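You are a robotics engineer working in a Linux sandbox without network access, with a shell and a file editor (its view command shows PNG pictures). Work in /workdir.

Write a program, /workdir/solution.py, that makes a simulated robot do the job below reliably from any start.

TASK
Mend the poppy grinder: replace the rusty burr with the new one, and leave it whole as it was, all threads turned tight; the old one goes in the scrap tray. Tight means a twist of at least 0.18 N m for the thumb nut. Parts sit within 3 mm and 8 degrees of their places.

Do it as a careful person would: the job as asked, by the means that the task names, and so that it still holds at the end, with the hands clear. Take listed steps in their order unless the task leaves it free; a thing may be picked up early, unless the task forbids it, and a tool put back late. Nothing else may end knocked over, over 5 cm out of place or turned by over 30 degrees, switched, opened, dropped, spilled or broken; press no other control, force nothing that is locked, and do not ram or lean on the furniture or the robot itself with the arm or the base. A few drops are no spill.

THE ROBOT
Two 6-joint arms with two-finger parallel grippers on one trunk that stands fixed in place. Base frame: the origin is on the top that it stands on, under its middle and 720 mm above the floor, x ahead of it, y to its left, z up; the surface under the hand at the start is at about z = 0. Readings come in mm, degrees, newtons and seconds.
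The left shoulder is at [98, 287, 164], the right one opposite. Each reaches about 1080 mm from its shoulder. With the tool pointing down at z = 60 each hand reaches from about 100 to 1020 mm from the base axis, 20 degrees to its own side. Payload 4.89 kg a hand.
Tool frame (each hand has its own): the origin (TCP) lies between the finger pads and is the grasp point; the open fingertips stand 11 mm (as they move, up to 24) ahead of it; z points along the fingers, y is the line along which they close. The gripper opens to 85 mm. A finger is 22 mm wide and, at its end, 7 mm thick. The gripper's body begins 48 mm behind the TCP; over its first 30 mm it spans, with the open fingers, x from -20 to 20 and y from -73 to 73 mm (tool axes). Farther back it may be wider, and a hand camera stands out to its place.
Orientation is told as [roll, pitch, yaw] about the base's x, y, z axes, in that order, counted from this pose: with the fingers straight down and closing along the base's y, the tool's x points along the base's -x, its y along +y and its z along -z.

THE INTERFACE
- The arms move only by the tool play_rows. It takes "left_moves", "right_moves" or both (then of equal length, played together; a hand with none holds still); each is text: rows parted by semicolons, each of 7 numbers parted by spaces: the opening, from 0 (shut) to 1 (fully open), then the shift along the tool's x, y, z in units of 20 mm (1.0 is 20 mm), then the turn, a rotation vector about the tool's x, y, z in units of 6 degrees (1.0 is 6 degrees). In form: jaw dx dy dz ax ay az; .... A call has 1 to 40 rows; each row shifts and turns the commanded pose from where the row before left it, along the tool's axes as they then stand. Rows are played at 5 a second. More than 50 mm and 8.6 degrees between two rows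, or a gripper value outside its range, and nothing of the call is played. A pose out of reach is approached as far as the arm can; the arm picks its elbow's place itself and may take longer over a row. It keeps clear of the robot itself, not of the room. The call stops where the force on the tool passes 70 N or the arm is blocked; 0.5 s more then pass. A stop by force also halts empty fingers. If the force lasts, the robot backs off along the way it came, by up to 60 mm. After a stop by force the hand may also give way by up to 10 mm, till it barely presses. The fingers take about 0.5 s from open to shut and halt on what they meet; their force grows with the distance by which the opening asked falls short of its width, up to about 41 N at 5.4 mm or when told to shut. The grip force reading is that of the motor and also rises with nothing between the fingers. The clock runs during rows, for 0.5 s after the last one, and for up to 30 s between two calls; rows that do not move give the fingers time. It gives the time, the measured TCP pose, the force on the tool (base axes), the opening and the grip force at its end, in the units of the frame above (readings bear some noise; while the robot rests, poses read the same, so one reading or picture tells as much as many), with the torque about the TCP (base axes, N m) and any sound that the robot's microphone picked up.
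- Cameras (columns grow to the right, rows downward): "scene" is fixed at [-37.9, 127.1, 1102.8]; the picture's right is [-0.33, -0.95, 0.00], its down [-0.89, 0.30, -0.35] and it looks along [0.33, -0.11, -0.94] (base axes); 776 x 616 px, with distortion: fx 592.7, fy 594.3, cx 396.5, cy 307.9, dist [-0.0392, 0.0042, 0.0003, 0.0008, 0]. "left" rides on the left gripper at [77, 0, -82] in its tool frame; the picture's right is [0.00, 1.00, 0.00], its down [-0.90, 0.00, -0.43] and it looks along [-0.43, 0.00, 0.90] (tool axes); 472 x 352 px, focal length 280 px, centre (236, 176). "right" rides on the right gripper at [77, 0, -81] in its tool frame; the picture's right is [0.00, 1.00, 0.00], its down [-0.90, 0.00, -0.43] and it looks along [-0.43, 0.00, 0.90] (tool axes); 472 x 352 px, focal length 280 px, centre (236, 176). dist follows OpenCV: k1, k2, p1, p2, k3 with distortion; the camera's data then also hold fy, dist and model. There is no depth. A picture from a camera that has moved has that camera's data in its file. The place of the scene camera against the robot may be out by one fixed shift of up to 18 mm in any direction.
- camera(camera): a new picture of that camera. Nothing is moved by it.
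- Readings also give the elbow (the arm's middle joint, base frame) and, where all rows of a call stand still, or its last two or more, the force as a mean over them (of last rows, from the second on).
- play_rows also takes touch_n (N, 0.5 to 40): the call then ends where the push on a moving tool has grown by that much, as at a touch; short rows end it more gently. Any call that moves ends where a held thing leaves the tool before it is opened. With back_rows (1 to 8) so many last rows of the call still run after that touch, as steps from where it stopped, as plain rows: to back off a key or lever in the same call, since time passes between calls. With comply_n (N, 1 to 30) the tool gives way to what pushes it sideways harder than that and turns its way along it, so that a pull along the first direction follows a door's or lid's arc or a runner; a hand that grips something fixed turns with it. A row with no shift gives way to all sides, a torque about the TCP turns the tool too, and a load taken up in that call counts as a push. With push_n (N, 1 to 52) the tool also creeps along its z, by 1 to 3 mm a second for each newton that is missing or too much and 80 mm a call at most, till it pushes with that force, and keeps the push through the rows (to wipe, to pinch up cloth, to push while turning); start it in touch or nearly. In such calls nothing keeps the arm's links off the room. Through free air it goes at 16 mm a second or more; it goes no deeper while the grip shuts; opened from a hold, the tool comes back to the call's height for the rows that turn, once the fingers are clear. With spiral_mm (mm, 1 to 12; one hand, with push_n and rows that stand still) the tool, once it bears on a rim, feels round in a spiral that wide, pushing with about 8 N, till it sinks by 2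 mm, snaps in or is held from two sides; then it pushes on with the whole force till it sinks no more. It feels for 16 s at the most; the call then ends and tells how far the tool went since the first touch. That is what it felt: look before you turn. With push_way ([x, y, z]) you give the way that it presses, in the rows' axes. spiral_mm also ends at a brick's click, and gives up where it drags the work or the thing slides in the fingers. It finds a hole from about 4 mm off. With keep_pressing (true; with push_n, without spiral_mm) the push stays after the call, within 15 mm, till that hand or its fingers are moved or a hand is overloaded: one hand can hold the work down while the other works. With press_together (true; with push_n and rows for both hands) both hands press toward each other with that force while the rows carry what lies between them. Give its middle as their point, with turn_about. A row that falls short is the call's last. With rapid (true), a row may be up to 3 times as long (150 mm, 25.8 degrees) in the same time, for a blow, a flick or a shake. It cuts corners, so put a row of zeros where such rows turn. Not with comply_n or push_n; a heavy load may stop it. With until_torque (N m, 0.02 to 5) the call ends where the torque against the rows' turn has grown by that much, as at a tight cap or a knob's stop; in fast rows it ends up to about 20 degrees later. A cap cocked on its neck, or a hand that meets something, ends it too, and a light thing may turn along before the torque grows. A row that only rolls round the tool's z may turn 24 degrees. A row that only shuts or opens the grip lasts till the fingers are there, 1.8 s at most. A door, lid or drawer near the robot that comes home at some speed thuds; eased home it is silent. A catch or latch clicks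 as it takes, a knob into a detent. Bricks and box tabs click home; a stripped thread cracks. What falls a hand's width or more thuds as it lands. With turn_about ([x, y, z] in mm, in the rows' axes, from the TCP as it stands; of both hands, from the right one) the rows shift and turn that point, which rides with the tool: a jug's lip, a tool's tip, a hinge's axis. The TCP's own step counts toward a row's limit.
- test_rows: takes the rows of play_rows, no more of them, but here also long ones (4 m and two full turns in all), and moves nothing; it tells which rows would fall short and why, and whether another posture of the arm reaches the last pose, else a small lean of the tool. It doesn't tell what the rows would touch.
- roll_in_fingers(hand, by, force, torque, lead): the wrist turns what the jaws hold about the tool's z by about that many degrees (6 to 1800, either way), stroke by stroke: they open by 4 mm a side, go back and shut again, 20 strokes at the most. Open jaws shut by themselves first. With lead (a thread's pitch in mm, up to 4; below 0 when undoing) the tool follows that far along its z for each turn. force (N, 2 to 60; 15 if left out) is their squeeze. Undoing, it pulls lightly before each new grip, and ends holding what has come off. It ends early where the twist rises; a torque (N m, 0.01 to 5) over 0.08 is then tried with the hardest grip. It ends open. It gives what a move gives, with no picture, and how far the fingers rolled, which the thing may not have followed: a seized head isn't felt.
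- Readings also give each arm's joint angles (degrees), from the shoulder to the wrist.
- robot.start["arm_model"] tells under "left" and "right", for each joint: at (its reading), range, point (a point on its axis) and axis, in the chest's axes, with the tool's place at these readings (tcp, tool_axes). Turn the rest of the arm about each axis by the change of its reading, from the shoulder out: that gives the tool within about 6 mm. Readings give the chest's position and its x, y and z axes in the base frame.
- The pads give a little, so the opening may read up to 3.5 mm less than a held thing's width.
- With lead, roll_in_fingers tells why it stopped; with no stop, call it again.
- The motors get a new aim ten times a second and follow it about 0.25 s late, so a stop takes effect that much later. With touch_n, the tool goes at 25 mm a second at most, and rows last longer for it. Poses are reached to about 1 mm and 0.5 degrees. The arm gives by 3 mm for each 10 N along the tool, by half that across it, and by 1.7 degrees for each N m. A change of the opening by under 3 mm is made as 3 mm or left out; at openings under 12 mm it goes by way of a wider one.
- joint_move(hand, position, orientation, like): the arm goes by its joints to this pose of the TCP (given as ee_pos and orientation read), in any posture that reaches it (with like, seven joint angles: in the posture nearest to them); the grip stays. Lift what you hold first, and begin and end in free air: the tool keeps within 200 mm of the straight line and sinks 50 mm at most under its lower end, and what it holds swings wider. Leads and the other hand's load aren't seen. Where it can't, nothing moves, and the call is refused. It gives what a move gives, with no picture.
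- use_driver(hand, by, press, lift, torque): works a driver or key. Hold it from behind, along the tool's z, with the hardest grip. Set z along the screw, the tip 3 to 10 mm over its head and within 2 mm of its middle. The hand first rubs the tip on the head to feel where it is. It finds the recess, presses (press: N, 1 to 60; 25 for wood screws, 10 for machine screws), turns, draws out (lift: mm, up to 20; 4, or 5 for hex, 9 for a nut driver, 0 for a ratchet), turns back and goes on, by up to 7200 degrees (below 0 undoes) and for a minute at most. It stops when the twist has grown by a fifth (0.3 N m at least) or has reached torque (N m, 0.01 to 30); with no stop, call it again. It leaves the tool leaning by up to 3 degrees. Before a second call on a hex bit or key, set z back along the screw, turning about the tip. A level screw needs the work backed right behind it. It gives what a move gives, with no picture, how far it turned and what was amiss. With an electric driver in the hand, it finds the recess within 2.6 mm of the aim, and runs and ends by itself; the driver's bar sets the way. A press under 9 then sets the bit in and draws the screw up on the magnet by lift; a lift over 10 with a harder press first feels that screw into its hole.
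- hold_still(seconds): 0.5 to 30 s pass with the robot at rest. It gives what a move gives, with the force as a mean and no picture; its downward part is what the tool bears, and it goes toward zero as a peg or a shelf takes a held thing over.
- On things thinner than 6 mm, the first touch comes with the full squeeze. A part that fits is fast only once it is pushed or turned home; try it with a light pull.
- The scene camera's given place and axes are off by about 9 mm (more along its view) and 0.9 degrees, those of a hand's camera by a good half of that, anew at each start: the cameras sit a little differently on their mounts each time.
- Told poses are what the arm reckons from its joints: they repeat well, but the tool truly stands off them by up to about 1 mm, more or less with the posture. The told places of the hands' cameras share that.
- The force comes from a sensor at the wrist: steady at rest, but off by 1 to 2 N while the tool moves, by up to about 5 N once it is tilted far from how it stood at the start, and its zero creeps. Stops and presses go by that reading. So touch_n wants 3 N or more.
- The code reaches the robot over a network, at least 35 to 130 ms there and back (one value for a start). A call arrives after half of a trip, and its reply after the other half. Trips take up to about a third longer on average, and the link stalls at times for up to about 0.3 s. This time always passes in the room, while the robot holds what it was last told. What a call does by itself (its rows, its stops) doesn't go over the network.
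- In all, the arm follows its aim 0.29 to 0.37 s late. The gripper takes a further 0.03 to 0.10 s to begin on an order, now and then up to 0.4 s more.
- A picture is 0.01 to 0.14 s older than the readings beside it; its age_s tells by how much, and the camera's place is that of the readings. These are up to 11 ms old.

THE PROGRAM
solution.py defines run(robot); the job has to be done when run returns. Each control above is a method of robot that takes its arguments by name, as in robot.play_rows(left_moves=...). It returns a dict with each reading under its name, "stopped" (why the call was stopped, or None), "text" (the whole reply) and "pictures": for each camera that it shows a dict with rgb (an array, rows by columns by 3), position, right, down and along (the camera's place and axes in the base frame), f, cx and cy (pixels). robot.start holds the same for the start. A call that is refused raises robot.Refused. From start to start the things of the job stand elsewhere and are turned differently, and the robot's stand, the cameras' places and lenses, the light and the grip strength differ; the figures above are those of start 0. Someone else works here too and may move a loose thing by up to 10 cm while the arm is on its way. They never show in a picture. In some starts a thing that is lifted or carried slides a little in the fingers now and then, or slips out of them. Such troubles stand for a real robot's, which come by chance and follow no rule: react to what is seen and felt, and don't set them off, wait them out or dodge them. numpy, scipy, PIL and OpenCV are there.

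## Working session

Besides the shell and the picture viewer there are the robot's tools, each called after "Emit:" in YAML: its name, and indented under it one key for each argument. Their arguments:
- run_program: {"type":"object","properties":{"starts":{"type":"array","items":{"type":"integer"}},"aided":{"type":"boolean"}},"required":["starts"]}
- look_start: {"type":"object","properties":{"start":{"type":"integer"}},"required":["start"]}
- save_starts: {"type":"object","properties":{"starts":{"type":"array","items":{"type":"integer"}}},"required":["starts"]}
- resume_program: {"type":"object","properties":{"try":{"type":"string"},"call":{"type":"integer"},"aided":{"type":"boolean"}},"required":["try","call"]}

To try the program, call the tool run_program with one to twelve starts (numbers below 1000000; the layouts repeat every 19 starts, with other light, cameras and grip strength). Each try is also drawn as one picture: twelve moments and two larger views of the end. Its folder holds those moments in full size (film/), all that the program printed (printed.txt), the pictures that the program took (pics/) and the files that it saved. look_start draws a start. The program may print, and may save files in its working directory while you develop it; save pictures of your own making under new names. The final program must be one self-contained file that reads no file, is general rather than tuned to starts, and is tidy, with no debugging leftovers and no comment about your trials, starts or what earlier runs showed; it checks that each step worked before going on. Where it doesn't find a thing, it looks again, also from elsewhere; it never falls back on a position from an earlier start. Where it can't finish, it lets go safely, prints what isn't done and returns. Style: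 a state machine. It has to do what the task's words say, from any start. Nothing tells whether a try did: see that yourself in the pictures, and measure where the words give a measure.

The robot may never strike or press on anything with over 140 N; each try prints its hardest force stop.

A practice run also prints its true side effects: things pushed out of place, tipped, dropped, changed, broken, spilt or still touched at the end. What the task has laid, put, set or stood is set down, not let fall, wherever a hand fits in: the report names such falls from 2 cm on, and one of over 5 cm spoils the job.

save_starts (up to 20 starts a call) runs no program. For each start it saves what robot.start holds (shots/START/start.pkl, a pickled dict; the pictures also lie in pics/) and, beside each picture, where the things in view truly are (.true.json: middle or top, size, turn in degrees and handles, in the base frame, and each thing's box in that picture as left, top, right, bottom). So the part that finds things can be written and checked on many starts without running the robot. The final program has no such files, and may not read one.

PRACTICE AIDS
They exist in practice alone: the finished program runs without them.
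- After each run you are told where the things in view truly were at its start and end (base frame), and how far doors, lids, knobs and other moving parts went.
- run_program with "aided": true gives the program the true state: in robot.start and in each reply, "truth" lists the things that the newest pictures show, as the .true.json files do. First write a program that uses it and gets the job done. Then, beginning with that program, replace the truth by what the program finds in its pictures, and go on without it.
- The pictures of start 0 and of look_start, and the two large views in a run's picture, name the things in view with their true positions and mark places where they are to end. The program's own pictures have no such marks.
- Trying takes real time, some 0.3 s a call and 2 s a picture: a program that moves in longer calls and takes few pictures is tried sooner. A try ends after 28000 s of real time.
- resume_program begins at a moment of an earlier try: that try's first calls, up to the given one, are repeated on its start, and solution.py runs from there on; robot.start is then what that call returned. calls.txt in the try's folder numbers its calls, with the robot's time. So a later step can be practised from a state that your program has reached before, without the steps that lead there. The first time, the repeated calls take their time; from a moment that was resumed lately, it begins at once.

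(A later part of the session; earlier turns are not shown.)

View /workdir/tmp/miss_027.png

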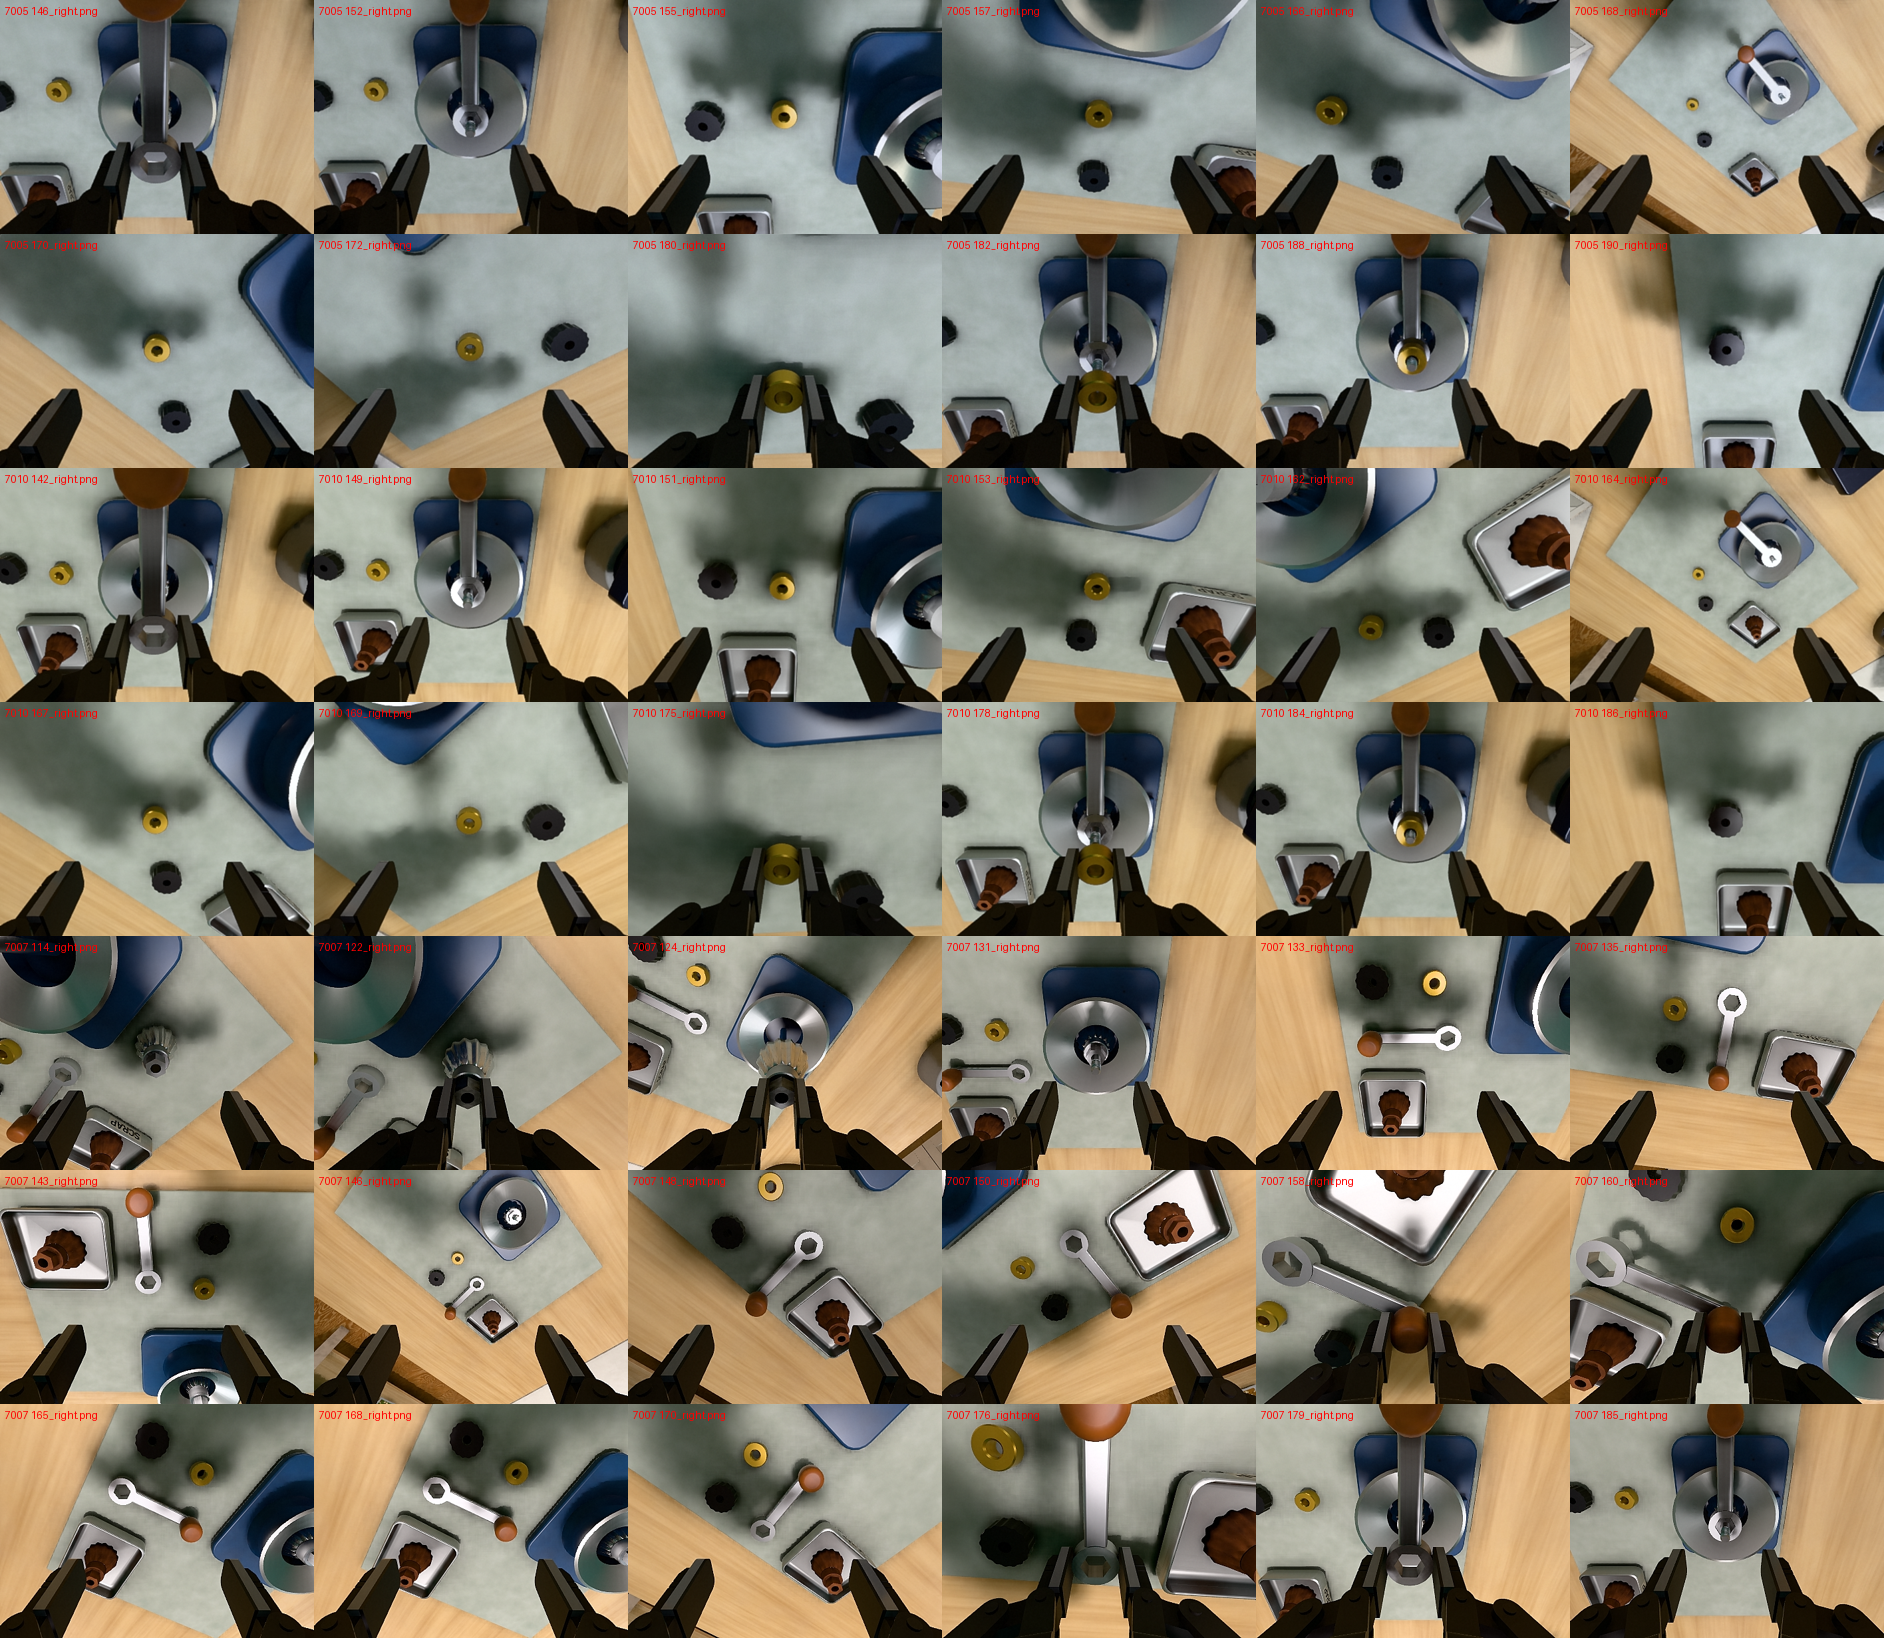

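View /workdir/tmp/miss_027b.png

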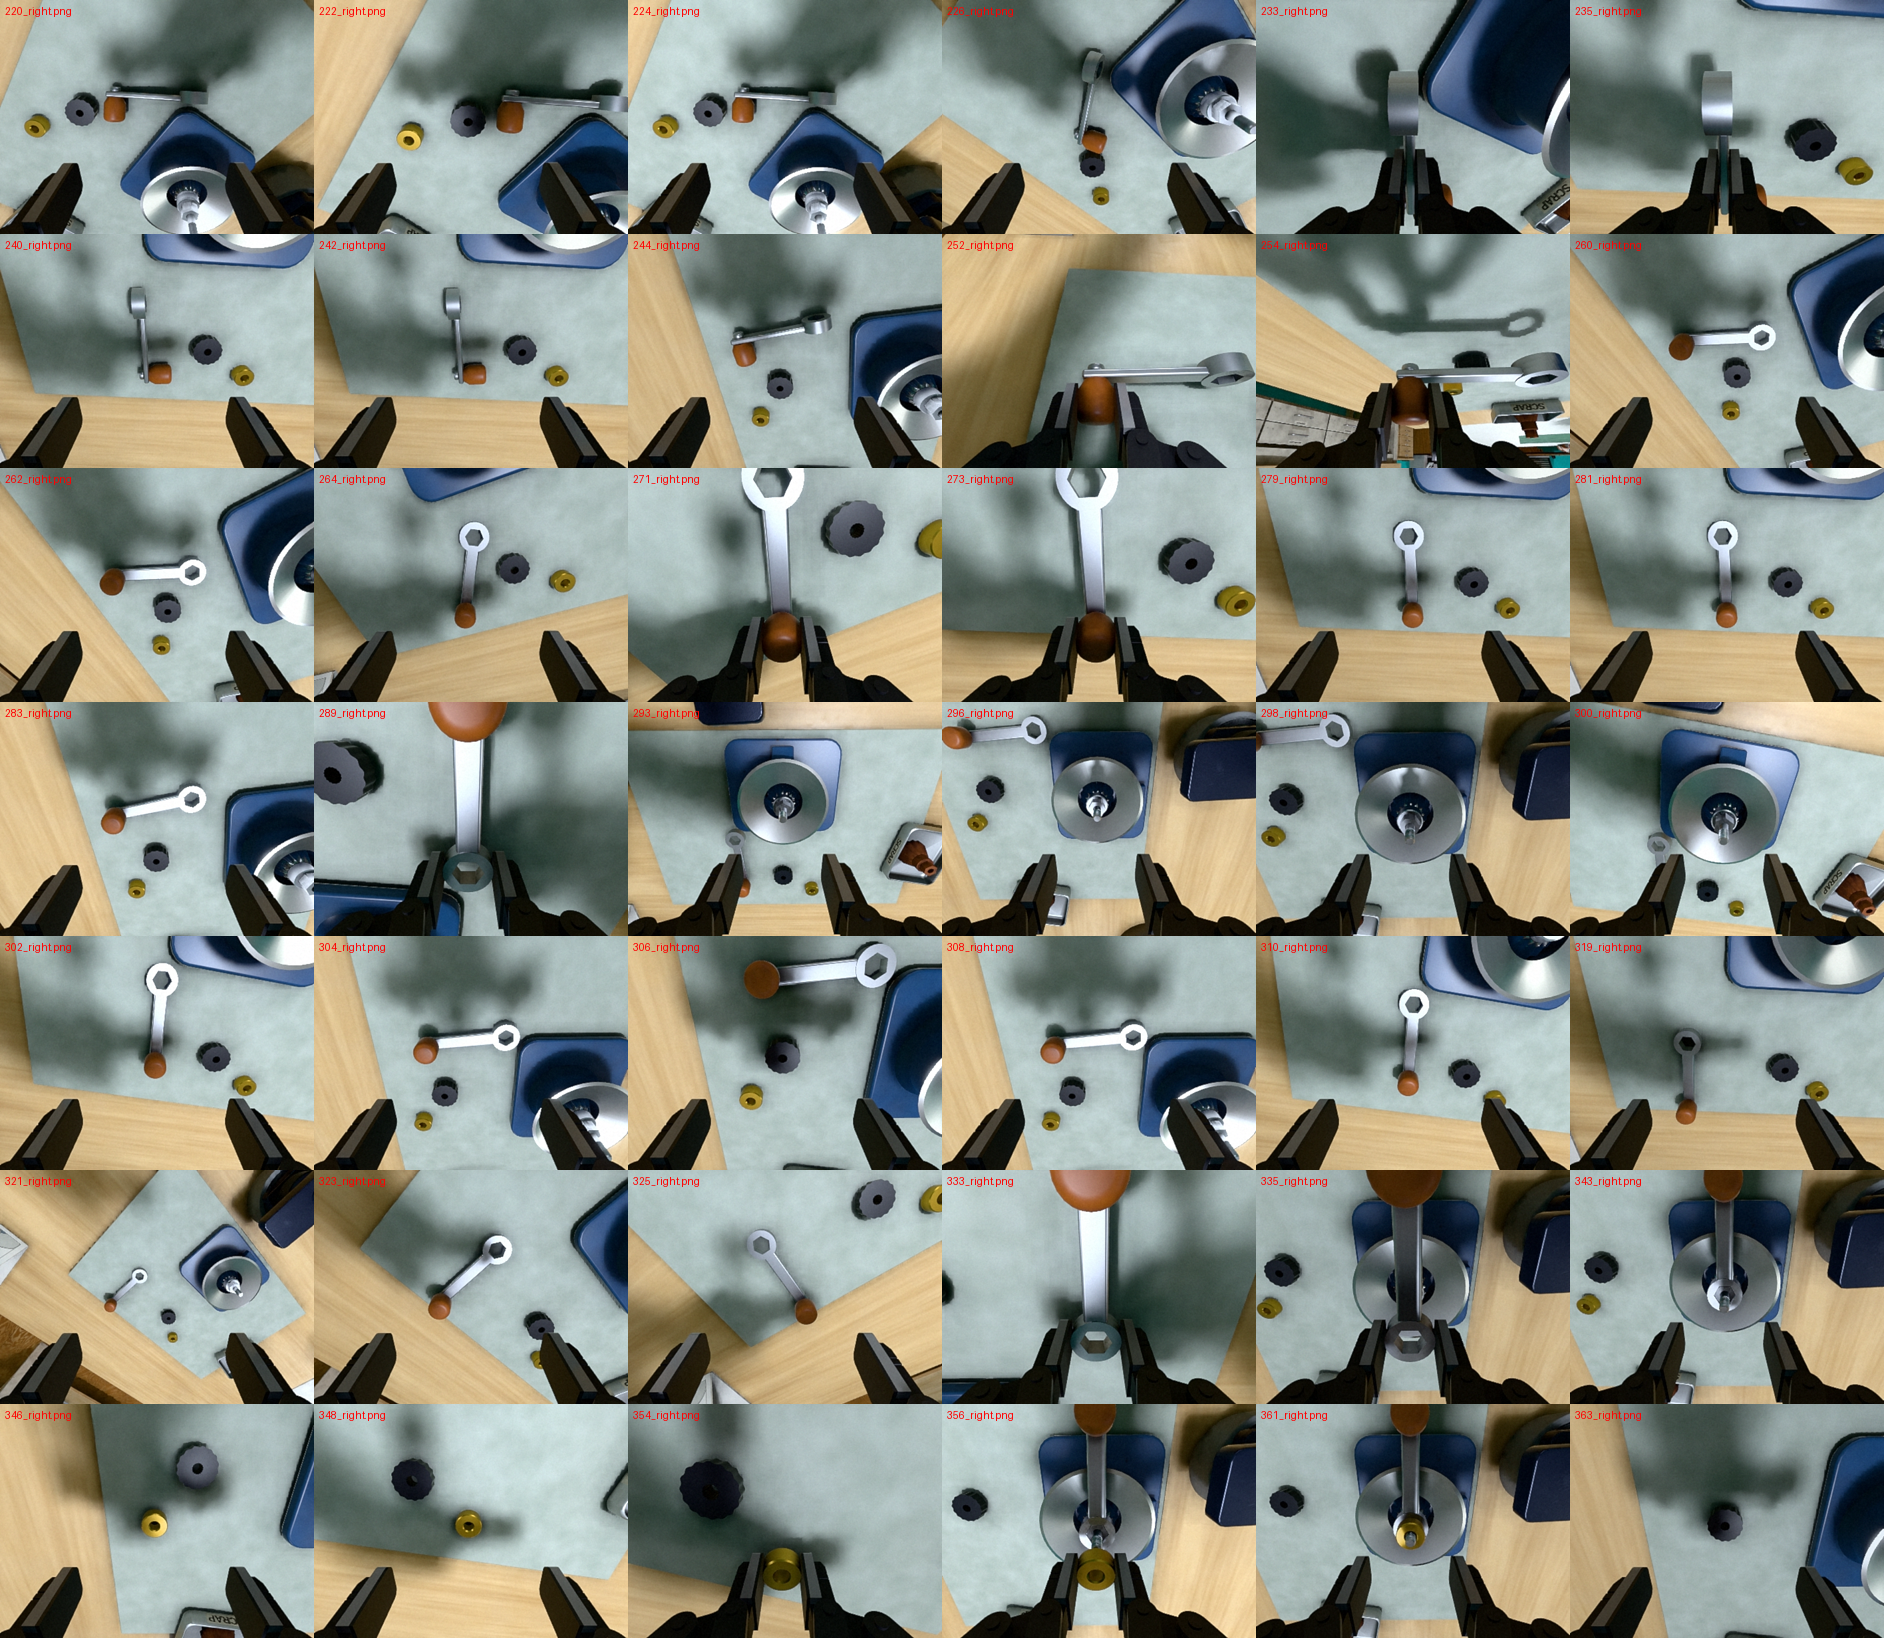

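```bash
cd /workdir && md5sum solution.py runs/019_start312/solution.py runs/027_start7001/solution.py; grep -v "^Done" runs/019_start*/printed.txt runs/027_start*/printed.txt | cut -c1-170; grep -l "^Done" runs/019_start*/printed.txt runs/027_start*/printed.txt | wc -l
```

```text
b068764d2c9cf11150fa384def01550a  solution.py
b068764d2c9cf11150fa384def01550a  runs/019_start312/solution.py
b068764d2c9cf11150fa384def01550a  runs/027_start7001/solution.py
runs/019_start312/printed.txt:MOUNT: stopped in row 11 (right hand): the held thing left the tool; the commanded pose is now the measured one
runs/019_start317/printed.txt:PUT_ASIDE: stopped in row 9 (right hand): the held thing left the tool; the commanded pose is now the measured one
runs/019_start319/printed.txt:MOUNT: stopped in row 19 (right hand): the held thing left the tool; the commanded pose is now the measured one
runs/019_start324/printed.txt:MOUNT: stopped in row 4 (right hand): the held thing left the tool; the commanded pose is now the measured one
runs/027_start7001/printed.txt:MOUNT: stopped in row 6 (right hand): the held thing left the tool; the commanded pose is now the measured one
runs/027_start7005/printed.txt:FETCH: the fingers missed the collar
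runs/027_start7006/printed.txt:PUT_ASIDE: stopped in row 13 (right hand): the held thing left the tool; the commanded pose is now the measured one
runs/027_start7006/printed.txt:PUT_ASIDE: stopped in row 5 (right hand): the held thing left the tool; the commanded pose is now the measured one
runs/027_start7006/printed.txt:MOUNT: stopped in row 6 (right hand): the held thing left the tool; the commanded pose is now the measured one
runs/027_start7006/printed.txt:FETCH: the fingers missed the crank
runs/027_start7007/printed.txt:FETCH: the fingers missed the crank
runs/027_start7010/printed.txt:FETCH: the fingers missed the collar
24
```

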